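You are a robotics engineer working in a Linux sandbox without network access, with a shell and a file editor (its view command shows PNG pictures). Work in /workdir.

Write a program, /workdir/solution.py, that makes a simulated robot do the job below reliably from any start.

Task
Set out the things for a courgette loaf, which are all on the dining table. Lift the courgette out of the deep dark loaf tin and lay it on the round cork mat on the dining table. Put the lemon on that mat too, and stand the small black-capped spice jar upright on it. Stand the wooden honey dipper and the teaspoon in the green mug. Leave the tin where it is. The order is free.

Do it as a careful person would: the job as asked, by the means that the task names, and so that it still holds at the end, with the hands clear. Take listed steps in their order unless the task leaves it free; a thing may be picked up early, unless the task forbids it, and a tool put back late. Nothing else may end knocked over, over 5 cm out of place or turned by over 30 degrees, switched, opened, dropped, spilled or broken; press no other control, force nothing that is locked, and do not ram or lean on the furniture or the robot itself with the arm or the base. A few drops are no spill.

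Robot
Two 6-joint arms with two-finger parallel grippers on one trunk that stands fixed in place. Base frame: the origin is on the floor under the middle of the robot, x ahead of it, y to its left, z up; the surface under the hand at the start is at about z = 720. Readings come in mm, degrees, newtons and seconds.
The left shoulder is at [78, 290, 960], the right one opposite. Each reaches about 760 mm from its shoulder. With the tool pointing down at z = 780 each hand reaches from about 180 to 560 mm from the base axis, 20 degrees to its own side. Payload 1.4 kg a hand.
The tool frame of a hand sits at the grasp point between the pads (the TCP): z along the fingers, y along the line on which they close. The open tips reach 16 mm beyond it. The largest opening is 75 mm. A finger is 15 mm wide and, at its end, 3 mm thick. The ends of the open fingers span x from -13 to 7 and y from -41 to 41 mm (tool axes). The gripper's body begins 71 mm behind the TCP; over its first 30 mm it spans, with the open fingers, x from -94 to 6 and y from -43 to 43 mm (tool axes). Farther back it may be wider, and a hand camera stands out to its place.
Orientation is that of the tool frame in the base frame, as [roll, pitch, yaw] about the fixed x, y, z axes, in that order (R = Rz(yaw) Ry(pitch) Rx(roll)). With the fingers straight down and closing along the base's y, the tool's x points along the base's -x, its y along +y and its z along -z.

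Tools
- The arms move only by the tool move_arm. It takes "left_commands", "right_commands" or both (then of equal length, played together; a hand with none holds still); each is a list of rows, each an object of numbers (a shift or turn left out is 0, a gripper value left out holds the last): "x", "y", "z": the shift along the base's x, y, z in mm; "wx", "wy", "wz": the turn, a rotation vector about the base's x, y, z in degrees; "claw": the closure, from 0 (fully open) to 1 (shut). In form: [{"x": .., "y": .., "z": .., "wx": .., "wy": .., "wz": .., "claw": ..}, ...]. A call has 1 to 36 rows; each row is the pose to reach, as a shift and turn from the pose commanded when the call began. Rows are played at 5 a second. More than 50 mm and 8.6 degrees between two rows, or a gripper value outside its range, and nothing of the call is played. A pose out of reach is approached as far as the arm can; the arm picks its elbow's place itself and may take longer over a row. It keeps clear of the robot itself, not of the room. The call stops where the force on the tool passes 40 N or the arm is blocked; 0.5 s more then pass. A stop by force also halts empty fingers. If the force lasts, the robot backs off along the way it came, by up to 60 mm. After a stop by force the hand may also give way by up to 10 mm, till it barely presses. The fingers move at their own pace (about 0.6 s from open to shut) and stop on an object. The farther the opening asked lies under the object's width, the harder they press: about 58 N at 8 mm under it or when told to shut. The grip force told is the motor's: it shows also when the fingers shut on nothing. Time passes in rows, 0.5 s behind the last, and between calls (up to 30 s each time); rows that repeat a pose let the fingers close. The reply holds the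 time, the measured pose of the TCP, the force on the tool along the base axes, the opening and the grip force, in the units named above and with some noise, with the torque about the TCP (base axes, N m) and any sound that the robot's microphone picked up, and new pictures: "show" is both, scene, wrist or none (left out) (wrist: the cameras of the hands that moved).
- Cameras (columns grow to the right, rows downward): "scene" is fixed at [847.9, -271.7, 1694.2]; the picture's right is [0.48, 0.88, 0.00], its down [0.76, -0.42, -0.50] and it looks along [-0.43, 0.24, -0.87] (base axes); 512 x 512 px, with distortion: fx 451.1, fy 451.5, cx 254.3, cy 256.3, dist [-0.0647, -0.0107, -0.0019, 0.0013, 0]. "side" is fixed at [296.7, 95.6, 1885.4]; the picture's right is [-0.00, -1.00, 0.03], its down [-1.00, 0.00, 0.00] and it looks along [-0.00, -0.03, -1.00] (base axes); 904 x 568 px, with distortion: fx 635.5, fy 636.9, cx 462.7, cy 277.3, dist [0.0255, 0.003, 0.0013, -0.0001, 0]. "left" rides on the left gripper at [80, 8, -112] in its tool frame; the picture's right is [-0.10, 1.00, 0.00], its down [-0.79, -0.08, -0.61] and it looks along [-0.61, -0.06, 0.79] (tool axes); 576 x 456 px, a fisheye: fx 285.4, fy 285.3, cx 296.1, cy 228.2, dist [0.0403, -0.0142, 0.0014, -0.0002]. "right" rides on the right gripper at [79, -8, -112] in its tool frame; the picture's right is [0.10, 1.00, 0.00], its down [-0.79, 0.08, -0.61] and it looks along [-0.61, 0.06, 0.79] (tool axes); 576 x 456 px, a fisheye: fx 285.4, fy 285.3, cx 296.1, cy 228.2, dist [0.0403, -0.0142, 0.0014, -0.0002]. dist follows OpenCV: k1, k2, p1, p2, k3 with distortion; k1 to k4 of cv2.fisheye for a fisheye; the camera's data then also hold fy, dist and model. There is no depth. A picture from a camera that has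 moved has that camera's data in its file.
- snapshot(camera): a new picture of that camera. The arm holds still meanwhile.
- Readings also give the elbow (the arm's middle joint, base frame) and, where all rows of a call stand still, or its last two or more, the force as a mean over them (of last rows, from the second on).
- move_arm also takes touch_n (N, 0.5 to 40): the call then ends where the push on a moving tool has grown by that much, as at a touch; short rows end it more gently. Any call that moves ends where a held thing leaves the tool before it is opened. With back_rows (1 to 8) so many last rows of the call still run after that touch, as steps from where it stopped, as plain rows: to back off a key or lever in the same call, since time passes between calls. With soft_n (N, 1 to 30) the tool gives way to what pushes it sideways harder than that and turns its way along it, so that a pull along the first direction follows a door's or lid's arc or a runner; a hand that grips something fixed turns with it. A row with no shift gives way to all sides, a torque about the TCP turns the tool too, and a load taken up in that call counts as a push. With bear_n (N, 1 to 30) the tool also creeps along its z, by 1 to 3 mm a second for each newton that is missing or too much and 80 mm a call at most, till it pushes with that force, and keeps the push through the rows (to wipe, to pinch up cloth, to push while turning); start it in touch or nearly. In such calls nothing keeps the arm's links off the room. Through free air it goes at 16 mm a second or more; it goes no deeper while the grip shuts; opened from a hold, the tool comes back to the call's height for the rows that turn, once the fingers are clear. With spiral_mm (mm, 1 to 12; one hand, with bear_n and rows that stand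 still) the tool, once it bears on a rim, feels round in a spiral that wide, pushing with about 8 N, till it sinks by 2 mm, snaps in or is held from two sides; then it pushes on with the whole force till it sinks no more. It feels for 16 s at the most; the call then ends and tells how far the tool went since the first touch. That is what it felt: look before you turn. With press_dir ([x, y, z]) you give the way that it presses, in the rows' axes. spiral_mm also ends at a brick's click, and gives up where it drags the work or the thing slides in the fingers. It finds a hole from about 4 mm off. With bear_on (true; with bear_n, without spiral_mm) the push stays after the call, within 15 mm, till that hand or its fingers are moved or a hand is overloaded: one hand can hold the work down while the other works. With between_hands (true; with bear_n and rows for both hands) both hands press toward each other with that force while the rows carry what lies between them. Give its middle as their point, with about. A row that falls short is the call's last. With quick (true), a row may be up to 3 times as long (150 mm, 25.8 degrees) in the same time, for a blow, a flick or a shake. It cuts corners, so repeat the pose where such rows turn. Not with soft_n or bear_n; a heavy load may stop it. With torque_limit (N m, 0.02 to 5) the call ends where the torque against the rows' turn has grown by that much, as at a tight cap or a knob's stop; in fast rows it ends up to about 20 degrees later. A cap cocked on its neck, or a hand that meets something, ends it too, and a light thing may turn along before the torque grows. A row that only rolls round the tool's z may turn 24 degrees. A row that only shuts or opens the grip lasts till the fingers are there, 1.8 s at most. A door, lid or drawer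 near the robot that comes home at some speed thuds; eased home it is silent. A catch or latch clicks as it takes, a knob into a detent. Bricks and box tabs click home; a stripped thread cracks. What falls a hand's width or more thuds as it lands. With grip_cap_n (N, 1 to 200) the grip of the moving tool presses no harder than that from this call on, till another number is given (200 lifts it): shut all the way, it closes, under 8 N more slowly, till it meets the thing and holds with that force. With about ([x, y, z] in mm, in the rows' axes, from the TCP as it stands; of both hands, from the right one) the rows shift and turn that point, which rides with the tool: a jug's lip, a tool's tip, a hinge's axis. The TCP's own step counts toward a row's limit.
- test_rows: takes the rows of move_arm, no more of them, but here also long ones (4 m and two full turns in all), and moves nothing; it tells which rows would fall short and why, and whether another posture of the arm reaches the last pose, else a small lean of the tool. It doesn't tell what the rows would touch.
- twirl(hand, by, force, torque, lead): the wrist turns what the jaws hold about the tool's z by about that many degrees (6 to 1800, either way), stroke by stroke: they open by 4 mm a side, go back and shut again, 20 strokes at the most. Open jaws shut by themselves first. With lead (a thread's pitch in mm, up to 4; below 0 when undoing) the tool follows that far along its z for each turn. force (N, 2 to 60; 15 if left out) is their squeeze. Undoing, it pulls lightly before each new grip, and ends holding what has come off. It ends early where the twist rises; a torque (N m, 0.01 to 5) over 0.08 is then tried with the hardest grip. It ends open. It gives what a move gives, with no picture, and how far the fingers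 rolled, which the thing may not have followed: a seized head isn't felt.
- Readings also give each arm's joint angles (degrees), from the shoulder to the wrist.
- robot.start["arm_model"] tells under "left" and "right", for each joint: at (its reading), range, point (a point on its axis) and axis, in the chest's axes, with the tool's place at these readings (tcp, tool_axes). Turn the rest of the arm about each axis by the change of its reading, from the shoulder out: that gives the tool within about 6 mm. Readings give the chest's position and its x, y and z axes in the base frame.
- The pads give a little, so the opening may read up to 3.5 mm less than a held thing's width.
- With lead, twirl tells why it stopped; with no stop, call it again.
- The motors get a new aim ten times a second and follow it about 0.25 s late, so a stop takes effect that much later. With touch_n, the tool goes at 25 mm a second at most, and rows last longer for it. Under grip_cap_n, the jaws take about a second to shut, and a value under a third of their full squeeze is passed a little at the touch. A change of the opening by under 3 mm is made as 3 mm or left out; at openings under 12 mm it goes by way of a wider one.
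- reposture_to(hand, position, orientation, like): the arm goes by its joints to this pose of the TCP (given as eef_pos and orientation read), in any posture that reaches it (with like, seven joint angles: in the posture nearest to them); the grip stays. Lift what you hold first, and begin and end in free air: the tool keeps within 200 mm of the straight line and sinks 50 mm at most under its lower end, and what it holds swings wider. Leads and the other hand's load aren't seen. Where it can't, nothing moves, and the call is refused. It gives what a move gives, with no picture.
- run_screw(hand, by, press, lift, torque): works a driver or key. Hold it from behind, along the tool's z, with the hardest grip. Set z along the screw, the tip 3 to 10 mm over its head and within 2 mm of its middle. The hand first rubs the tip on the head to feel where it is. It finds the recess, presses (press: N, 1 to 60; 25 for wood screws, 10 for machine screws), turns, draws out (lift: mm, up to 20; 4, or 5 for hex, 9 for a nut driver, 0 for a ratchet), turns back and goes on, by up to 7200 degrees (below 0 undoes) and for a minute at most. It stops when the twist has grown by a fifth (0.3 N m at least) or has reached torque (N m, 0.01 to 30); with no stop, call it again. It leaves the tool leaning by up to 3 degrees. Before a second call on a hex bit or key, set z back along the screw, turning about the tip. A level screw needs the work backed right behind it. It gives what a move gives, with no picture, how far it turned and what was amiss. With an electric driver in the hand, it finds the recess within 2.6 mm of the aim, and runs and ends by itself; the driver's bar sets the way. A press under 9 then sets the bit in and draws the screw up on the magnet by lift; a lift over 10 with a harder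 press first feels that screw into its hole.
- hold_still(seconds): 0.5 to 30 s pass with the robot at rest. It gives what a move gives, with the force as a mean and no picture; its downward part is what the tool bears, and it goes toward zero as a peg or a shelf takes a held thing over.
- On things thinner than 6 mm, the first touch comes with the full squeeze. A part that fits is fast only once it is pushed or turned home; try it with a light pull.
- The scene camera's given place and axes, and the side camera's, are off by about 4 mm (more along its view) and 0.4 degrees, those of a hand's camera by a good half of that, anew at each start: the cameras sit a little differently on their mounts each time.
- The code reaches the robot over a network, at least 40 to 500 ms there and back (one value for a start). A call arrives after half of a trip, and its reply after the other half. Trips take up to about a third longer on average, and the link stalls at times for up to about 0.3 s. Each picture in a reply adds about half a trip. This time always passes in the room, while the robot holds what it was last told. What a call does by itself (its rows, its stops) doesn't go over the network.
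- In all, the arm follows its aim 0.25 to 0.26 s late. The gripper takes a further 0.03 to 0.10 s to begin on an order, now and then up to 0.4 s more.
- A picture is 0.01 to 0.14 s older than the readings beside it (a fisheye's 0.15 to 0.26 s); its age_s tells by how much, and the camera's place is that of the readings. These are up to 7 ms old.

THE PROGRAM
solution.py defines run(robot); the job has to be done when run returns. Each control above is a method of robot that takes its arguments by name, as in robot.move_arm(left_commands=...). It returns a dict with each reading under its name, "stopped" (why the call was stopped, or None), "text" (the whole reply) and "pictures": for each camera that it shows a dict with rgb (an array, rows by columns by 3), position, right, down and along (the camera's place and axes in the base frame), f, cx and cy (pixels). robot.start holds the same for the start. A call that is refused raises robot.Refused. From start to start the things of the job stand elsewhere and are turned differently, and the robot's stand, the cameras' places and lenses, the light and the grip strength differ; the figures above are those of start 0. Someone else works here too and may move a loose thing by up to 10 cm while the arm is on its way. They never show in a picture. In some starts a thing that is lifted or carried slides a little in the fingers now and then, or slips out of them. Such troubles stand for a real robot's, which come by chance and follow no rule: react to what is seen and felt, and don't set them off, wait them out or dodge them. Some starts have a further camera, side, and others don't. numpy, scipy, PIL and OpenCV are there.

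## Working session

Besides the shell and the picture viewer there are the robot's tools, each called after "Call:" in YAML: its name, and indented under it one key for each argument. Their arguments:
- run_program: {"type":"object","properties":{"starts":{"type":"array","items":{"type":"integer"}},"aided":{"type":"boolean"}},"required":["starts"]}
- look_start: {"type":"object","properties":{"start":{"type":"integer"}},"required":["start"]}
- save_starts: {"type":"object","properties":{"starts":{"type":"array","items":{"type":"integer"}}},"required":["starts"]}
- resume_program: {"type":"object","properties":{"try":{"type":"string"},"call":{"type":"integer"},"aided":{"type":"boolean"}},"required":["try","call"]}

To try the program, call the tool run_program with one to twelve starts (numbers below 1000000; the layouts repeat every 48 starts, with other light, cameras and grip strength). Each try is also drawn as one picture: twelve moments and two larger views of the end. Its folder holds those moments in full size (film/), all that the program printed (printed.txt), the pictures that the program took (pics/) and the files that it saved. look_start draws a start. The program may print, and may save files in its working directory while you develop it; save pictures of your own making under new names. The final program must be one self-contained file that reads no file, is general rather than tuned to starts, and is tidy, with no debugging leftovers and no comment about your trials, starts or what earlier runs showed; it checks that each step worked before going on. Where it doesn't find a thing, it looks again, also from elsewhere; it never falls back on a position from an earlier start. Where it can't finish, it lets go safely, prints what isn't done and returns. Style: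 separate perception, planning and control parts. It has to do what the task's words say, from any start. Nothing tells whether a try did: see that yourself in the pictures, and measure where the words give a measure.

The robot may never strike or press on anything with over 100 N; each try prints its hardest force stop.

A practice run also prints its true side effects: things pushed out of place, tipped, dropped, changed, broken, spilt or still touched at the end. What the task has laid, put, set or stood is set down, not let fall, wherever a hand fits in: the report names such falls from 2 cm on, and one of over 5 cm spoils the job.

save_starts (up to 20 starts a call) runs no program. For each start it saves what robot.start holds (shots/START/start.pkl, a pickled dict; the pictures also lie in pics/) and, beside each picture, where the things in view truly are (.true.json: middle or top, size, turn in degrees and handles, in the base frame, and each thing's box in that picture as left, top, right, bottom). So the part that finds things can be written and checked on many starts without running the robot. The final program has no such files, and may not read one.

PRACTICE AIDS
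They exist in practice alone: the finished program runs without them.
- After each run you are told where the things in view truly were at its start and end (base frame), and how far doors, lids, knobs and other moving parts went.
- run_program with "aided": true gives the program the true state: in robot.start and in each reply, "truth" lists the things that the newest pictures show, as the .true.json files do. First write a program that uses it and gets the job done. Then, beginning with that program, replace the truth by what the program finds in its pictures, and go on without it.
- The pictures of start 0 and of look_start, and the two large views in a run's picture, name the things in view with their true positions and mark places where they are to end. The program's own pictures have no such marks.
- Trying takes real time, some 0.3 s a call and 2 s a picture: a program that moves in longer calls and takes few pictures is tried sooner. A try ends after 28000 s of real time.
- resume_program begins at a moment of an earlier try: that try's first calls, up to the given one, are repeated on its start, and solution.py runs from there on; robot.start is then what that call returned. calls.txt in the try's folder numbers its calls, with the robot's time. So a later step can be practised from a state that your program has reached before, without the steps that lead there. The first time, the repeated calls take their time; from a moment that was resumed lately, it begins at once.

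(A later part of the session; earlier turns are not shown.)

```bash
cd /workdir/dev/parts; cat p2_planning.py; cat ../tp.py ../common.py ../mont.py
```

```text
# ----------------------------------------------------------------------------
# Planning
# ----------------------------------------------------------------------------

LEAST_CLEARANCE = 2.5
HOVER = 65.0
PAD_POINT = {"courgette": (-4, 0, 4), "lemon": (-7, 0, -2), "jar": (-8, 0, -4),
             "dipper": (-4, 0, 10), "spoon": (-4, 0, 10)}
MAT_SPOTS = {"courgette": (0, -70), "lemon": (-70, 55), "jar": (55, 65)}
CAMERA_PLACE = np.array([79.0, 0.0, -111.5])
CLEAR_SIGHT = 22.0

# For each way of taking a thing, the least, the best and the greatest of: the
# place along the thing, the fingers' lean along it, their swing round it, their
# skew about the vertical, and their opening.
GRASP_RANGES = {
    "courgette": [(-40, -10, 15), (-45, 0, 45), (-25, 0, 25), (-6, 0, 6), (54, 68, 75)],
    "lemon": [(-5, 0, 5), (-60, 0, 60), (-50, 0, 50), (-42, 0, 42), (66, 75, 75)],
    "standing jar": [(-2, 0, 6), (-92, -65, -15), (-180, 0, 180), (0, 0, 0), (60, 75, 75)],
    "jar": [(-14, -8, -2), (-50, 0, 50), (-45, 0, 45), (-15, 0, 15), (58, 70, 75)],
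    "dipper": [(-54, -40, 12), (-45, 0, 50), (-30, 0, 30), (-65, 0, 65), (24, 40, 62)],
    "spoon": [(-56, -40, 22), (-45, 0, 50), (-30, 0, 30), (-65, 0, 65), (20, 36, 62)],
}


class Choices:
    """A record whose fields are single values or equally long arrays."""

    def __getitem__(self, index):
        return type(self)(*(value[index] for value in vars(self).values()))

    def __len__(self):
        return len(self.cost)


@dataclass
class Grasp(Choices):
    """The tool's pose, its pose in the thing's frame once the fingers have shut,
    their opening before, the way up from there, and a cost."""
    tool: Pose
    hold: Pose
    opening: np.ndarray
    lift: np.ndarray
    cost: np.ndarray

    def backed(self, distance):
        return self.tool.shifted(-distance * self.tool.R[..., 2])


@dataclass
class Spot(Choices):
    """The frame in which a thing is to end, the way back from there, and a cost."""
    frame: Pose
    entry: np.ndarray
    cost: np.ndarray


def crowding(clearance, wanted=14.0):
    return np.where(clearance < LEAST_CLEARANCE, np.inf, 6 * (np.maximum(wanted - clearance, 0) / wanted) ** 2)


def release_opening(name):
    return {"courgette": 66.0, "lemon": FULL_OPENING, "jar": 66.0}.get(name, 26.0)


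def held_opening(name):
    return 2 * float(np.interp(-20, *OUTLINES[name].T))


class Planner:
    """Chooses grasps, places, viewpoints and paths for one arm among the known things."""

    def __init__(self, linkage, joint_error, scene, other_arm=()):
        self.linkage = linkage
        self.joints = linkage.joints
        self.joint_error = joint_error
        self.scene = scene
        self.other_arm = other_arm
        self.random = np.random.default_rng(scene.looks)

    def joint_room(self, q):
        motors = q - self.joint_error
        return np.nan_to_num(np.minimum(motors - JOINT_LOW, JOINT_HIGH - motors), nan=-30.0)

    def strain(self, q):
        """A cost that grows near the joints' limits and is infinite beyond them."""
        room = self.joint_room(q)
        cost = 3 * (np.maximum(1 - room / [10, 10, 22, 10, 20, 10], 0) ** 2).sum(-1)
        return np.where(room.min(-1) < 0, np.inf, cost)

    def _gap(self, centres, radii, skip=(), floor=True):
        """The least distance of balls from the robot, the things and the table."""
        gap = box_distance(np.abs(centres - BEAM_CENTRE) - BEAM_HALF) - 2
        gap = np.minimum(gap, length(centres[..., :2] - self.linkage.base.p[:2]) - 55)
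        for part in self.other_arm:
            gap = np.minimum(gap, part.distance(centres))
        for name, thing in self.scene.things.items():
            if name not in skip and (floor or name != "mat"):
                near = (length(centres - thing.centre) < thing.size + radii + 50) & (
                    centres[..., 2] < thing.highest() + radii + 50)
                gap[near] = np.minimum(gap[near], thing.distance(centres[near]))
        if floor:
            gap = np.minimum(gap, centres[..., 2] - TABLE_Z)
        return np.minimum((gap - radii).min(-1), 50)

    def hand_gap(self, q, opening, around=None, held=None):
        """The arm's clearance. The fingers' ends may be at a thing that they are
        around, and then also at the table."""
        q = np.nan_to_num(q)
        centres, radii = finger_balls(opening)
        centres = self.linkage.tool(q).place(centres)
        ends = radii < 4
        return np.min([self._gap(*self.linkage.balls(q), (held,)),
                       self._gap(centres[..., ~ends, :], radii[~ends], (held,)),
                       self._gap(centres[..., ends, :], radii[ends], (held, around), floor=around is None)], 0)

    def load_gap(self, thing, frames, skip=(), floor=True):
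        along, radii = thing.balls()
        return self._gap(frames.place(np.outer(along, X)), radii, (thing.name, *skip), floor)

    # Grasps

    def _settled(self, thing, tool, opening):
        """Moves tools along their fingers so that these touch the table for a thin
        thing and stay above it for a thick one. Also tells how far they went on."""
        centres, radii = finger_balls(opening)
        support = self.scene.support(thing)
        height = (tool.place(centres)[..., 2] - radii).min(-1) - support
        thin = thing.name in UTENSILS and thing.lowest() < support + 6 and abs(thing.axis[2]) < 0.2
        drop = height if thin else np.minimum(height - 5, 0)
        return tool.shifted(tool.R[..., 2] * (drop / np.maximum(-tool.R[..., 2, 2], 0.3))[..., None]), drop

    def _grasps_from(self, thing, samples, flips):
        """The grasps that the samples describe, and by how much each misses being possible."""
        along, lean, swing, skew, opening = samples.T
        pivot = thing.centre + along[:, None] * thing.axis
        twist = Pose(pivot - apply(turn(Z, skew), pivot), turn(Z, skew))
        frames = twist * thing.frame()
        axes = frames.R @ turn(X, swing) @ turn(Y, -lean) @ np.diag([1.0, -1, -1]) @ turn(Z, 180 * flips)
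        tool, drop = self._settled(thing, Pose(pivot - apply(axes, PAD_POINT[thing.name]), axes), opening)
        grasps = Grasp(tool, frames.inverse() * tool, opening, np.zeros_like(pivot), np.zeros(len(pivot)))
        ways = np.array([self.joints(grasps.backed(back)) for back in (0, 20, 42, HOVER)])
        room = self.joint_room(ways).min((0, 2))
        fingers, radii = finger_balls(opening)
        play = (thing.distance(tool.place(fingers)) - radii).min(-1)
        tips = tool.place(np.stack([np.outer(opening, side * Y / 2) + 16 * Z for side in (-1, 1)], 1))
        reach = 4 - (tips[..., 2].max(-1) - pivot[:, 2]) if thing.name in UTENSILS else 12 + drop
        gap = np.full(len(pivot), -20.0)
        near = np.flatnonzero((room > -6) & (reach > -6) & (play > -2))
        gap[near] = self.hand_gap(ways[:, near], opening[near], around=thing.name).min(0)
        if not thing.upright:
            gap = np.minimum(gap, self.load_gap(thing, frames, floor=False) + 8 + 60 / (1 + np.abs(skew)))
        grasps.cost = (self.strain(ways).max(0) + crowding(gap) + crowding(play, 12.0) + np.where(reach < 0, np.inf, 0)
                       + (np.minimum(drop, 0) / 7) ** 2 + 2 * (thing.name in UTENSILS) * np.exp(-np.abs(reach) / 2))
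        return grasps, np.min([gap - LEAST_CLEARANCE, play - LEAST_CLEARANCE, reach, room], 0)

    def grasps(self, thing):
        """Grasps from random samples; where few are possible, the samples close in on these."""
        low, best, high = np.array(GRASP_RANGES["standing jar" if thing.upright else thing.name], float).T
        spread = np.maximum(high - low, 1e-6) * [0.25, 0.3, 0.16, 0.08, 0.25]
        if thing.upright:
            spread[2] = 2000
        plain = np.clip(best + self.random.normal(size=(2000, 5)) * spread * [1, 1, 1, 0.3, 1], low, high)
        samples = np.vstack([plain, self.random.uniform(low, high, (3000, 5))])
        flips = self.random.integers(0, 2, len(samples))
        for shrink in (0.1, 0.06, 0.04, 0.03, None):
            grasps, margin = self._grasps_from(thing, samples, flips)
            grasps.cost = grasps.cost + 0.5 * dot((samples - best) / spread, (samples - best) / spread) * 0.5
            if (margin > 4).sum() > 60 or shrink is None:
                break
            parents = np.argsort(0.02 * np.abs(samples[:, 3]) - np.minimum(margin, 8))[:100].repeat(12)
            jitter = shrink * (high - low) * self.random.normal(size=(len(parents), 5))
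            jitter[::12] = 0
            samples, flips = np.clip(samples[parents] + jitter, low, high), flips[parents]
        order = np.argsort(grasps.cost)[:500]
        return self._with_lifts(thing, grasps[order[np.isfinite(grasps.cost[order])]])

    def _with_lifts(self, thing, grasps):
        """Adds to each grasp the best way to lift the thing clear."""
        if not len(grasps):
            return grasps
        in_tin = self.scene.in_tin(thing)
        height = TABLE_Z + 84 - thing.lowest() if in_tin else 30.0
        back = -grasps.tool.R[..., 2] / np.maximum(-grasps.tool.R[..., 2, 2], 0.6)[..., None]
        lifts = height * np.array([np.broadcast_to(way, back.shape) for way in (Z, back, Z + 0.7 * X)])
        lifts = lifts[:1] if in_tin else lifts
        costs = np.zeros(lifts.shape[:2])
        for part in (0.5, 1.0):
            tools = grasps.tool.shifted(part * lifts)
            q = self.joints(tools)
            gap = self.hand_gap(q, held_opening(thing.name), thing.name, thing.name)
            if not in_tin:
                gap = np.minimum(gap, self.load_gap(thing, tools * grasps.hold.inverse(), floor=False) + 6)
            costs = np.maximum(costs, self.strain(q) + crowding(gap))
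        costs = 0.5 * costs + 0.3 * np.arange(len(lifts))[:, None]
        grasps = replace(grasps, lift=lifts[costs.argmin(0), np.arange(len(grasps))], cost=grasps.cost + costs.min(0))
        return grasps[np.isfinite(grasps.cost)]

    def regrasp(self, grasp, old, new):
        """The same grasp on a thing that has proved to lie a little elsewhere, or None."""
        change = (azimuth(new.axis) - azimuth(old.axis) + 180) % 360 - 180
        for swing in [0.0] if old.upright else [change] + [0.0] * int(abs(change) < 8):
            pivot = (grasp.tool.p - old.centre) @ old.axis
            tool = Pose(new.centre + pivot * new.axis, turn(Z, swing)) * grasp.tool.shifted(
                -old.centre - pivot * old.axis)
            moved = replace(grasp, tool=self._settled(new, tool, grasp.opening)[0])
            q = np.array([self.joints(moved.backed(back)) for back in (0, 20, 42)])
            if self.joint_room(q).min() > -1 and self.hand_gap(q, grasp.opening, around=new.name).min() > 0.5:
                return moved
        return None

    # Places

    def _spots_on(self, thing, xy, z, cost):
        """Frames of a thing at rest at level places, in every direction."""
        index, direction = grid(np.arange(len(xy)), np.arange(0, 360, 15))
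        index = index.astype(int)
        rest = (standing if thing.name == "jar" else lying)(thing.name, (0, 0), 0.0, z)
        frames = Pose(np.column_stack([xy[index], np.full(len(index), rest.centre[2])]),
                      turn(Z, direction) @ rest.frame().R)
        cost = cost[index] + crowding(self.load_gap(thing, frames, floor=False) - 8, 40.0)
        return Spot(frames, np.tile(30 * Z, (len(index), 1)), cost)

    def spots_on_mat(self, thing):
        middle = self.scene.things["mat"].centre[:2]
        offsets = np.column_stack(grid(np.arange(-120, 121, 24), np.arange(-120, 121, 24)))
        offsets = offsets[length(offsets) < 125]
        spots = self._spots_on(thing, middle + offsets, MAT_Z, (length(offsets - MAT_SPOTS[thing.name]) / 60) ** 2)
        along, radii = thing.balls()
        inside = MAT_RADIUS - (length(spots.frame.place(np.outer(along, X))[..., :2] - middle) + radii).max(-1)
        spots.cost = spots.cost + crowding(inside - 18, 25.0)
        return spots[np.isfinite(spots.cost)]

    def spots_on_table(self, thing):
        """Free places on the bare table, where a thing can be laid to be taken anew."""
        xy = np.column_stack(grid(np.arange(240, 720, 30), np.arange(-420, 540, 30)))
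        xy = xy[(self.scene.edge_room(xy) > 55) & (length(xy - self.linkage.base.p[:2]) < 620)]
        spots = self._spots_on(thing, xy, TABLE_Z, length(xy - thing.centre[:2]) / 250)
        ends = spots.frame.place(np.outer(thing.outline[[0, -1], 0], X))[..., :2]
        off_mat = (length(ends - self.scene.things["mat"].centre[:2]) - MAT_RADIUS).min(-1)
        spots.cost = spots.cost + crowding(np.minimum(self.scene.edge_room(ends).min(-1) - 25, off_mat - 15), 25.0)
        return spots[np.isfinite(spots.cost)]

    def spots_in_mug(self, thing):
        """Frames of a utensil that stands head down in the mug, leaning a little."""
        mug = self.scene.things["mug"]
        lean, towards, aside, spin = grid([3, 10, 17, 22], np.arange(0, 360, 30), [-11, 0, 11], np.arange(0, 360, 12))
        axes = turn(Z, towards) @ turn(Y, 90 + lean) @ turn(X, spin)
        middle = np.array([*mug.centre[:2], MUG_FLOOR + 45]) + aside[:, None] * heading(towards + 90)
        tips = middle + axes[..., 0] * (44 / np.cos(np.radians(lean)))[:, None]
        frames = Pose(tips - thing.outline[-1, 0] * axes[..., 0], axes)
        entry = (MUG_RIM + 16 - MUG_FLOOR) * (Z + (np.array([*mug.centre[:2], 0]) - tips * [1, 1, 0]) / 98)
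        along, radii = thing.balls()
        wall = other = np.full(len(lean), np.inf)
        for part in np.linspace(0, 1, 6):
            way = frames.shifted(part * entry)
            wall = np.minimum(wall, (mug.distance(way.place(np.outer(along, X))) - radii).min(-1))
            other = np.minimum(other, self.load_gap(thing, way, ("mug",), floor=False))
        cost = 0.6 * crowding(wall, 20.0) + (np.maximum(6 - other, 0) / 12) ** 2 + 0.3 * (lean < 5)
        return Spot(frames, entry, cost)[np.isfinite(cost)]

    def goal_spots(self, thing):
        return self.spots_in_mug(thing) if thing.name in UTENSILS else self.spots_on_mat(thing)

    def _place_costs(self, hold, spots, start):
        """Costs, as far as the joints tell, of bringing holds to spots. A utensil
        had best lean away from the hand, and so from the next one."""
        tool = spots.frame * hold
        q = self.joints(tool)
        cost = spots.cost + np.maximum(self.strain(q), self.strain(self.joints(tool.shifted(spots.entry))))
        leaning = dot(spots.frame.R[:, :2, 0], unit(tool.R[:, :2, 2])) * (spots.frame.R[:, 2, 0] < -0.7)
        return cost + 3 * leaning + np.nan_to_num(length((q - start) / [150, 150, 150, 120, 80, 200]))

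    def place_cost(self, name, tool, entry):
        """The cost of the arm's closeness to things on its way in and out."""
        shut, spread = held_opening(name), release_opening(name)
        ways = [(tool, spread), (tool.shifted(0.5 * entry), shut), (tool.shifted(entry), shut),
                (tool.shifted(-30 * tool.R[..., 2]), spread), (tool.shifted(-HOVER * tool.R[..., 2]), spread)]
        costs = []
        for way, opening in ways:
            q = self.joints(way)
            costs.append(crowding(self.hand_gap(q, opening, name, name)) + np.where(np.isinf(self.strain(q)), np.inf, 0))
        return np.max(costs, 0)

    def _cheapest(self, name, holds, spots, costs):
        """Checks pairs of a hold and a spot for clearance, from the cheapest on."""
        order = np.argsort(costs)
        order = order[np.isfinite(costs[order])][:4000]
        best, lowest = None, np.inf
        for first in range(0, len(order), 250):
            batch = order[first:first + 250]
            if costs[batch[0]] >= lowest - 0.3:
                break
            total = costs[batch] + self.place_cost(name, spots.frame[batch] * holds[batch], spots.entry[batch])
            if total.min() < lowest:
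                best, lowest = batch[total.argmin()], total.min()
        return best, lowest

    def pick_and_place(self, thing, grasps, spots):
        """The best grasp and spot, and their cost; None and infinity if there are none."""
        if not len(grasps) or not len(spots):
            return None, None, np.inf
        count = len(grasps) * len(spots)
        picked, placed = np.divmod(self.random.choice(count, min(count, 90000), replace=False), len(spots))
        holds, spots = grasps.hold[picked], spots[placed]
        costs = grasps.cost[picked] + self._place_costs(holds, spots, self.joints(grasps.tool)[picked])
        best, cost = self._cheapest(thing.name, holds, spots, costs)
        return (None, None, np.inf) if best is None else (grasps[picked[best]], spots[best], cost)

    def place(self, load, q, spots):
        """The best spot for a thing in the hand (given in the tool's frame), or None."""
        if not len(spots):
            return None
        holds = load.frame().inverse()[None][np.zeros(len(spots), int)]
        best, _ = self._cheapest(load.name, holds, spots, self._place_costs(holds, spots, q))
        return None if best is None else spots[best]

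    # Ways and viewpoints

    def path(self, start, goal, opening, load=None):
        """Joint angles along a free curve that stays low and short, or None."""
        ends = self.linkage.tool(np.array([start, goal]))
        shifts = np.column_stack(grid([0, 90], [0], [0, 45, 90, 150, 230]))
        handles = [self.joints(ends[k].shifted(shifts)) for k in (0, 1)]
        first, second = (handle[index.astype(int)] for handle, index in zip(handles, grid(*[range(len(shifts))] * 2)))
        handles = np.stack([first, second], 1)
        handles = handles[np.isfinite(handles).all((1, 2))]
        t = np.linspace(0, 1, 25)
        weights = np.column_stack([(1 - t) ** 3, 3 * t * (1 - t) ** 2, 3 * t * t * (1 - t), t ** 3])
        best, lowest = None, np.inf
        for spread in (16.0, 9.0, 5.0, None):
            knots = np.concatenate([np.broadcast_to(start, (len(handles), 1, 6)), handles,
                                    np.broadcast_to(goal, (len(handles), 1, 6))], 1)
            curves = weights @ knots
            danger, cost = self._path_costs(curves, opening, load)
            cost = cost + 20 * danger
            if np.where(danger > 0, np.inf, cost).min() < lowest:
                index = np.where(danger > 0, np.inf, cost).argmin()
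                best, lowest = curves[index], cost[index]
            if lowest < 6 or spread is None:
                break
            handles = handles[np.argsort(cost)[:10]].repeat(15, 0)
            handles = handles + spread * self.random.normal(size=handles.shape)
        return best

    def _path_costs(self, curves, opening, load):
        """How far each curve is from being safe, and its cost. Near its ends a curve
        may be as close to things as these are."""
        tools = self.linkage.tool(curves)
        gap = self.hand_gap(curves, opening)
        cost = length(np.diff(tools.p, axis=1)).sum(1) / 400 + length(np.diff(curves, axis=1)).sum(1) / 300
        if load is not None:
            frames = tools * load.frame()
            gap = np.minimum(gap, self.load_gap(load, frames))
            cost += (frames.p[..., 2].max(1) - frames.p[:, [0, -1], 2].max(1)) / 50
            cost += np.maximum(50 - self.scene.edge_room(frames.p[..., :2]), 0).mean(1) / 10
        from_ends = [length(tools.p - tools.p[:, [k]]) + 2 * length(curves - curves[:, [k]]) for k in (0, -1)]
        wanted, least = (np.minimum(most, np.minimum(gap[:, [0]] + slope * from_ends[0], gap[:, [-1]] + slope * from_ends[1]))
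                         for most, slope in ((32, 0.3), (12, 0.03)))
        room = self.joint_room(curves).min(-1)
        danger = np.maximum(least - 2 - gap, np.minimum(room[:, [0, -1]].min(1, keepdims=True), 0) - 0.1 - room)
        return np.maximum(danger, 0).max(1), cost + 10 * (np.maximum(wanted - gap, 0) / 25).max(1) ** 2

    def viewpoint(self, start, target, distance, slopes=(0, 15, 30, 45), preferred=None, avoid=()):
        """Joint angles from which the hand's camera sees the target clear of the fingers, or None.
        A line of sight is preferred along the given one, and unlike those to avoid."""
        bearing, slope, roll, far = grid(np.arange(0, 360, 20), slopes, np.arange(0, 360, 30), [0.85, 1.0, 1.3])
        axes = turn(Z, bearing) @ turn(Y, 180 - slope) @ turn(Z, roll)
        sight = axes[..., 2]
        eyes = target - (far * distance)[:, None] * sight
        axes = axes @ turn(Y, CLEAR_SIGHT)
        q = self.joints(Pose(eyes - axes @ CAMERA_PLACE, axes))
        cost = (self.strain(q) + np.nan_to_num(length((q - start) / 120)) + 4 * np.abs(far - 1)
                + (slope - slopes[0]) / 40 + np.where(behind_beam(eyes, target), np.inf, 0))
        if preferred is not None:
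            cost += 4 * (1 - np.abs(sight @ preferred))
        for other in avoid:
            cost += 4 * np.maximum(1 - angle_between(sight, other) / 35, 0)
        order = np.argsort(cost)[:300]
        order = order[np.isfinite(cost[order])]
        line = target - np.linspace(60, distance, 12)[:, None] * sight[order, None]
        blocked = self._gap(line, np.zeros(12), UTENSILS, floor=False) < 12
        cost = cost[order] + crowding(self.hand_gap(q[order], FULL_OPENING) - 15, 25.0) + 5 * blocked
        return q[order[cost.argmin()]] if np.isfinite(cost).any() else None
import sys,time
from common import *
src=open('parts/p0_geometry.py').read()+open('parts/p2_planning.py').read()
exec(src)
np.set_printoptions(precision=0,suppress=True,linewidth=200)
NAMES={'courgette':'courgette','lemon':'lemon','honey dipper':'dipper','teaspoon':'spoon'}
class Sc:
    looks=0
    def __init__(s,t):
        s.things={}
        for k,n in NAMES.items(): s.things[n]=lying(n,t[k]['centre'],t[k]['yaw'],724 if n=='courgette' else 720)
        c=np.array(t['loaf tin']['centre']); s.things['tin']=lying('tin',c,-90.)
        s.tc=c[:2]+[359,-110]
        s.things['orange']=standing('orange',c[:2]+[330,-60])
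        s.things['mat']=standing('mat',t['round place mat']['centre']); s.things['jar']=standing('jar',t['jar of cinnamon']['centre'])
        m=t['stoneware mug']; s.things['mug']=standing('mug',np.array(m['centre'])-19.5*heading(m['yaw']),m['yaw'])
    def in_tin(s,t): return (np.abs((t.centre-s.things['tin'].centre)@s.things['tin'].frame().R)[:2]<[115,55]).all()
    def support(s,t): return 724 if s.in_tin(t) else 726 if length((t.centre-s.things['mat'].centre)[:2])<180 else 720
    def edge_room(s,xy): return 567-length(xy-s.tc)
if __name__=='__main__':
  for s in eval(sys.argv[1]):
    sc=Sc(truth(s)); line='%2d'%s; t0=time.time()
    for n,side in (('courgette','right'),('lemon','right'),('jar','right'),('spoon','left'),('dipper','left')):
      for h in (side,'left' if side=='right' else 'right'):
        P=Planner(NOMINAL[h],np.zeros(6),sc); th=sc.things[n]; G=P.grasps(th)
        g,sp,c=P.pick_and_place(th,G,P.goal_spots(th))
        if g is None: line+=' | %s%s NONE g%d %.1f'%(n[:3],h[0],len(G),G.cost.min(initial=99)); continue
        a=g.hold.R[0]; skew=np.degrees(np.arcsin(g.tool.R[:,1]@th.axis))
        line+=' | %s %4.1f(%4.1f)'%(n[:3],c,g.cost)
        if abs(skew)>10: line+=' SK%.0f'%skew
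        if n in UTENSILS: line+=' a%4.0f s%3.0f'%(np.degrees(np.arctan2(a[0],a[2])),g.hold.p[0])
        sc.things[n]=Thing.at(n,sp.frame)
        if n in UTENSILS:
            m=sc.things['mug'].centre; d=-unit(sp.frame.R[:,0]*[1,1,0]); ax=-unit(Z+.5*d); tip=m*[1,1,0]+728*Z-12*d
            sc.things[n]=Thing(n,tip-70*ax,ax,np.cross(Z,d))
        break
    print(line,'%.0fs'%(time.time()-t0),flush=True)
import pickle, json, numpy as np, cv2, os, glob
def load(s):
    return pickle.load(open(f'/workdir/shots/{s}/start.pkl','rb'))
def truth(s):
    t={}
    for f in glob.glob(f'/workdir/shots/{s}/pics/*.true.json'):
        for th in json.load(open(f))['things']:
            t.setdefault(th['name'],th)
    return t
import sys,cv2,numpy as np
def mont(files,out,cols=3,w=None,label=True):
    ims=[cv2.imread(f) if isinstance(f,str) else f for f in files]
    H=max(i.shape[0] for i in ims);W=max(i.shape[1] for i in ims)
    o=[]
    for f,i in zip(files,ims):
        i=np.pad(i,((0,H-i.shape[0]),(0,W-i.shape[1]),(0,0)))
        if w: i=cv2.resize(i,(w,int(H*w/W)),interpolation=cv2.INTER_AREA)
        if label and isinstance(f,str): cv2.putText(i,f.split('/')[-1][:-4],(3,14),0,.5,(0,255,255),1)
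        o.append(i)
    while len(o)%cols: o.append(0*o[0])
    cv2.imwrite(out,np.vstack([np.hstack(o[k:k+cols]) for k in range(0,len(o),cols)]))
if __name__=='__main__':
    mont(sys.argv[3:],'/workdir/dev/a.png',int(sys.argv[1]),int(sys.argv[2]) or None)
```

```bash
cd /workdir; cat solution.py; cat dev/tc.py; ls runs/006_start10 runs/006_start10/pics | head -80; cat runs/006_start10/printed.txt | head -40
```

```text
import numpy as np, cv2
from scipy.spatial.transform import Rotation as Rot
def rotv(v): return Rot.from_rotvec(np.asarray(v,float),degrees=True).as_matrix()
def rpy(a): return Rot.from_euler('xyz',a,degrees=True).as_matrix()
def logv(R): return Rot.from_matrix(R).as_rotvec(degrees=True)
def unit(v):
    v=np.asarray(v,float); return v/np.linalg.norm(v,axis=-1,keepdims=True)
class Cam:
    def __init__(s,p):
        s.rgb=p.get('rgb'); s.pos=np.array(p['position'],float)
        R=np.array([p['right'],p['down'],p['along']],float).T
        u,_,vt=np.linalg.svd(R); s.R=u@vt
        s.f=np.array([p['f'],p.get('fy',p['f'])]); s.c=np.array([p['cx'],p['cy']])
        s.d=np.array(p.get('dist',[0]*5),float); s.fish=p.get('model')=='fisheye'
    def project(s,P):
        Q=(np.asarray(P,float)-s.pos)@s.R
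        x,y,z=Q[...,0],Q[...,1],Q[...,2]
        if s.fish:
            r=np.hypot(x,y)+1e-9; t=np.arctan2(r,z); t2=t*t; k=s.d
            g=t*(1+t2*(k[0]+t2*(k[1]+t2*(k[2]+t2*k[3]))))/r
            u,v=x*g,y*g
        else:
            x=x/z;y=y/z;r2=x*x+y*y;k1,k2,p1,p2,k3=s.d
            g=1+r2*(k1+r2*(k2+r2*k3))
            u=x*g+2*p1*x*y+p2*(r2+2*x*x); v=y*g+p1*(r2+2*y*y)+2*p2*x*y
        return np.stack([u,v],-1)*s.f+s.c
    def ray(s,uv):
        m=(np.asarray(uv,float)-s.c)/s.f
        if s.fish:
            r=np.linalg.norm(m,axis=-1)+1e-9; t=r.copy(); k=s.d
            for _ in range(8):
                t2=t*t; t=r/(1+t2*(k[0]+t2*(k[1]+t2*(k[2]+t2*k[3]))))
            d=np.stack([m[...,0]/r*np.sin(t),m[...,1]/r*np.sin(t),np.cos(t)],-1)
        else:
            x,y=m[...,0].copy(),m[...,1].copy();k1,k2,p1,p2,k3=s.d
            for _ in range(8):
                r2=x*x+y*y;g=1+r2*(k1+r2*(k2+r2*k3))
                x,y=(m[...,0]-2*p1*x*y-p2*(r2+2*x*x))/g,(m[...,1]-p1*(r2+2*y*y)-2*p2*x*y)/g
            d=unit(np.stack([x,y,np.ones_like(x)],-1))
        return d@s.R.T
    def hit(s,uv,z):
        d=s.ray(uv); return s.pos+d*((z-s.pos[2])/d[...,2])[...,None]
def fk(model,q,chest=np.array([0,0,960.])):
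    R=np.eye(3);t=np.zeros(3);pts=[];axs=[]
    for a,p,ax,v in zip(model['at'],model['point'],model['axis'],q):
        p=np.array(p);ax=np.array(ax)
        pts.append(R@p+t+chest);axs.append(R@ax)
        if np.linalg.norm(ax)<.5: continue
        Ri=rotv(unit(ax)*(v-a)); t=t+R@(p-Ri@p); R=R@Ri
    return R@np.array(model['tcp'])+t+chest, R@np.array(model['tool_axes']).T, np.array(pts), np.array(axs)

SIGN={'left':1,'right':-1}
L1,L2,L3,L4,OFF=264.0,np.hypot(60,245),74.0,166.3,44.0
BEND=np.degrees(np.arctan2(60,245))
def Ry(a): return rotv([0,a,0])
def Rz(a): return rotv([0,0,a])
def Rx(a): return rotv([a,0,0])
def fk6(h,q):
    """q: azimuth, shoulder, elbow, wrist pitch, wrist yaw, roll (canonical, right-handed)"""
    R=Rz(q[0]); p=np.array([60,300*SIGN[h],960.])+R@[20,0,0]; pts=[p]
    R=R@Ry(q[1]); p=p+R@[0,0,L1]; pts.append(p)
    R=R@Ry(q[2]); p=p+R@[-60,0,245]; pts.append(p)
    R=R@Ry(q[3]); p=p+R@[0,0,L3]; pts.append(p)
    R=R@Rx(q[4])@Rz(q[5]); p=p+R@[OFF,0,L4]
    return p,R,np.array(pts)
def canon(h,j):
    s=SIGN[h]; return np.array([-s*j[0],j[1],j[3],j[4],-s*(j[5]-90),-s*j[6]])
def ik6(h,p,R):
    B=np.array([60,300*SIGN[h],960.]); W=p-R@[OFF,0,L4]-B
    psi=np.degrees(np.arctan2(W[1],W[0])); Rl=Rz(-psi)@R
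    z=Rl[:,2]; pitch=np.degrees(np.arctan2(z[0],z[2]))%360
    q5=np.degrees(np.arcsin(-z[1]))
    M=Rx(-q5)@Ry(-pitch)@Rl; q6=np.degrees(np.arctan2(M[1,0],M[0,0]))
    r=np.hypot(W[0],W[1])-20-L3*np.sin(np.radians(pitch)); zz=W[2]-L3*np.cos(np.radians(pitch))
    d=np.hypot(r,zz); c=(d*d-L1*L1-L2*L2)/(2*L1*L2)
    if abs(c)>1: return None
    b=np.arccos(c); q2=np.degrees(np.arctan2(r,zz)-np.arctan2(L2*np.sin(b),L1+L2*np.cos(b)))
    q3=np.degrees(b)+BEND
    return np.array([psi,q2,q3,pitch-q2-q3,q5,q6])
def tool(az,tilt=0,roll=0):
    return Rz(az)@Ry(180-tilt)@Rz(roll)
import pickle
class Arms:
    def __init__(s,robot):
        s.r=robot; s.last=robot.start; s.log=[]
        s.cmd={h:(np.array(robot.start[h+'_eef_pos']),rpy(robot.start[h+'_orientation'])) for h in SIGN}
        s.note('start',robot.start)
    def note(s,tag,rep):
        s.log.append((tag,{h:(s.cmd[h][0].copy(),s.cmd[h][1].copy()) for h in SIGN},dict(rep)))
    def save(s): pickle.dump(s.log,open('log.pkl','wb'))
    def rows(s,h,poses,claw=None):
        p0,R0=s.cmd[h]; out=[]
        for p,R in poses:
            d=p-p0;w=logv(R@R0.T)
            r=dict(x=float(d[0]),y=float(d[1]),z=float(d[2]),wx=float(w[0]),wy=float(w[1]),wz=float(w[2]))
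            if claw is not None: r['claw']=claw
            out.append(r)
        return out
    def play(s,h,poses,claw=None,tag='',**kw):
        for i in range(0,len(poses),36):
            part=poses[i:i+36]
            rep=s.r.move_arm(**{h+'_commands':s.rows(h,part,claw)},**kw)
            s.cmd[h]=part[-1]; s.last=rep; s.note(tag,rep)
            if rep['stopped']: print('STOP',rep['text'])
        return rep
    def joints(s,h,q1,step=40,**kw):
        q0=ik6(h,*s.cmd[h]); n=2
        while True:
            ps=[fk6(h,q0+(q1-q0)*k/n)[:2] for k in range(n+1)]
            if all(np.linalg.norm(a[0]-b[0])<step and np.linalg.norm(logv(a[1].T@b[1]))<8 for a,b in zip(ps,ps[1:])): break
            n+=1
        return s.play(h,ps[1:],**kw)
    def line(s,h,p,step=20,**kw):
        p0,R=s.cmd[h]; n=max(1,int(np.ceil(np.linalg.norm(p-p0)/step)))
        return s.play(h,[(p0+(p-p0)*k/n,R) for k in range(1,n+1)],**kw)
    def snap(s,c):
        rep=s.r.snapshot(camera=c); s.note('snap',rep); return rep
def run(robot):
    np.set_printoptions(precision=1,suppress=True)
    A=Arms(robot)
    park={h:np.array([SIGN[h]*60,-5,95,80,0,0.]) for h in SIGN}
    for h in SIGN:
        r=A.joints(h,park[h],tag='park')
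    A.snap('scene'); A.snap('side')
    h='right'
    q0=np.array([25,25,90,50,0,0.])
    A.joints(h,q0,tag='view'); A.snap(h)
    for j,vals in ((0,(15,35,15,0,-20,-40,-20,0)),(1,(8,0,-15,-25,-15,0)),(2,(10,0,-15,-30,-15,0)),(3,(15,30,15,0,-20,-35,0)),(4,(20,45,20,0,-20,-45,-20,0)),(5,(50,100,50,0,-50,-100,-50,0))):
        for v in vals:
            q=q0.copy(); q[j]+=v; A.joints(h,q,tag='view'); A.snap(h)
    A.save()
import sys,time,pickle
from common import *
exec(''.join(open('parts/'+f).read() for f in ('p0_geometry.py','p1a_calibration.py','p1b_masks.py')))
np.set_printoptions(precision=1,suppress=True,linewidth=200)
if sys.argv[1]=='maps':
  for s in range(60):
    st=load(s); cam=Camera(st['pictures']['scene']); C=Calibration(); t0=time.time()
    hid=arms_mask(cam,[(NOMINAL[h],joints_from_reading(h,st),75) for h in SIDE])
    C.take_map(cam,hid); m=np.array(truth(s)['round place mat']['centre'][:2])
    print(s,C.part('mat')-m,C.part('table')-[*(m+[219,230]),567],C.part('scene'),np.sqrt(np.diag(C.covariance))[6].round(1),'%.1f'%(time.time()-t0))
else:
    run=sys.argv[1]; L=pickle.load(open(f'../runs/{run}/log.pkl','rb')); C=Calibration(); D=pickle.load(open(f'reg_{run}.pkl','rb')); k=0
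    m=np.array([t for t in L[0][2]['truth'] if 'mat' in t['name']][0]['centre'][:2]); ims=[]
    for tag,cmd,r in L[1:]:
        if tag!='snap': last=r; continue
        for c,p in r['pictures'].items():
            cam=Camera(p)
            if c=='scene' and C.map is None: C.take_map(cam,arms_mask(cam,[(NOMINAL[h],joints_from_reading(h,last),75) for h in SIDE]))
            if c in SIDE:
                q=joints_from_reading(c,last); t0=time.time(); before=C.hand_camera(c,cam,q).pose
                hid=hand_mask(C.mounted(c,cam,q),last[c+'_gripper_width'])|arms_mask(C.hand_camera(c,cam,q),[])
                ok=C.register(c,cam,q,hid); after=C.hand_camera(c,cam,q).pose; o=D[k];k+=1
                print(c[0],ok,'jump',after.p-before.p,rotation_vector(after.R@before.R.T),'vs old',after.p-o['pos']-o['d'][:3],rotation_vector(after.R@o['R'].T)-o['d'][3:],'mat',C.part('mat')-m,'%.1f'%(time.time()-t0))
                im=cam.rgb[:,:,::-1].copy(); im[hid,2]=160; ims.append(im)
    from mont import mont; mont(ims[:9],'a.png',3)
    for k in C.slots: print(k,C.part(k))
runs/006_start10:
calls.txt
film
film.png
log.pkl
pics
printed.txt
solution.py

runs/006_start10/pics:
000_left.json
000_left.png
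000_right.json
000_right.png
000_scene.json
000_scene.png
000_side.json
000_side.png
004_scene.json
004_scene.png
005_side.json
005_side.png
010_left.json
010_left.png
015_left.json
015_left.png
020_left.json
020_left.png
024_left.json
024_left.png
029_left.json
029_left.png
034_left.json
034_left.png
039_left.json
039_left.png
043_left.json
043_left.png
048_left.json
048_left.png
053_left.json
053_left.png
```

View /workdir/start0/pics/000_scene.png

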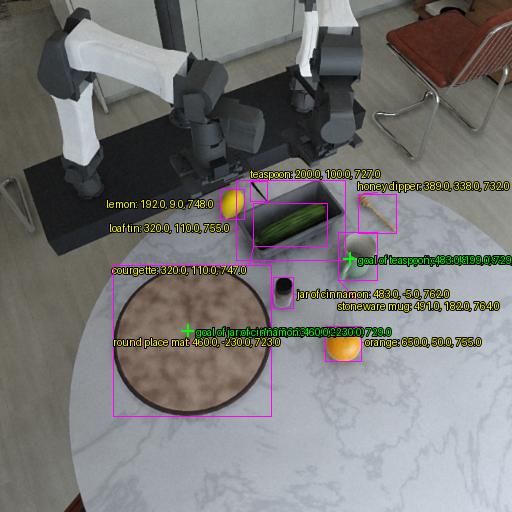

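```bash
cd /workdir/dev; python3 mont.py 3 0 ../runs/006_start10/pics/0{10,15,20,24,29,34,39,43,48}_left.png; ls ../runs/006_start10/pics | tail -30
```

```text
000_right.json
000_right.png
000_scene.json
000_scene.png
000_side.json
000_side.png
004_scene.json
004_scene.png
005_side.json
005_side.png
010_left.json
010_left.png
015_left.json
015_left.png
020_left.json
020_left.png
024_left.json
024_left.png
029_left.json
029_left.png
034_left.json
034_left.png
039_left.json
039_left.png
043_left.json
043_left.png
048_left.json
048_left.png
053_left.json
053_left.png
```

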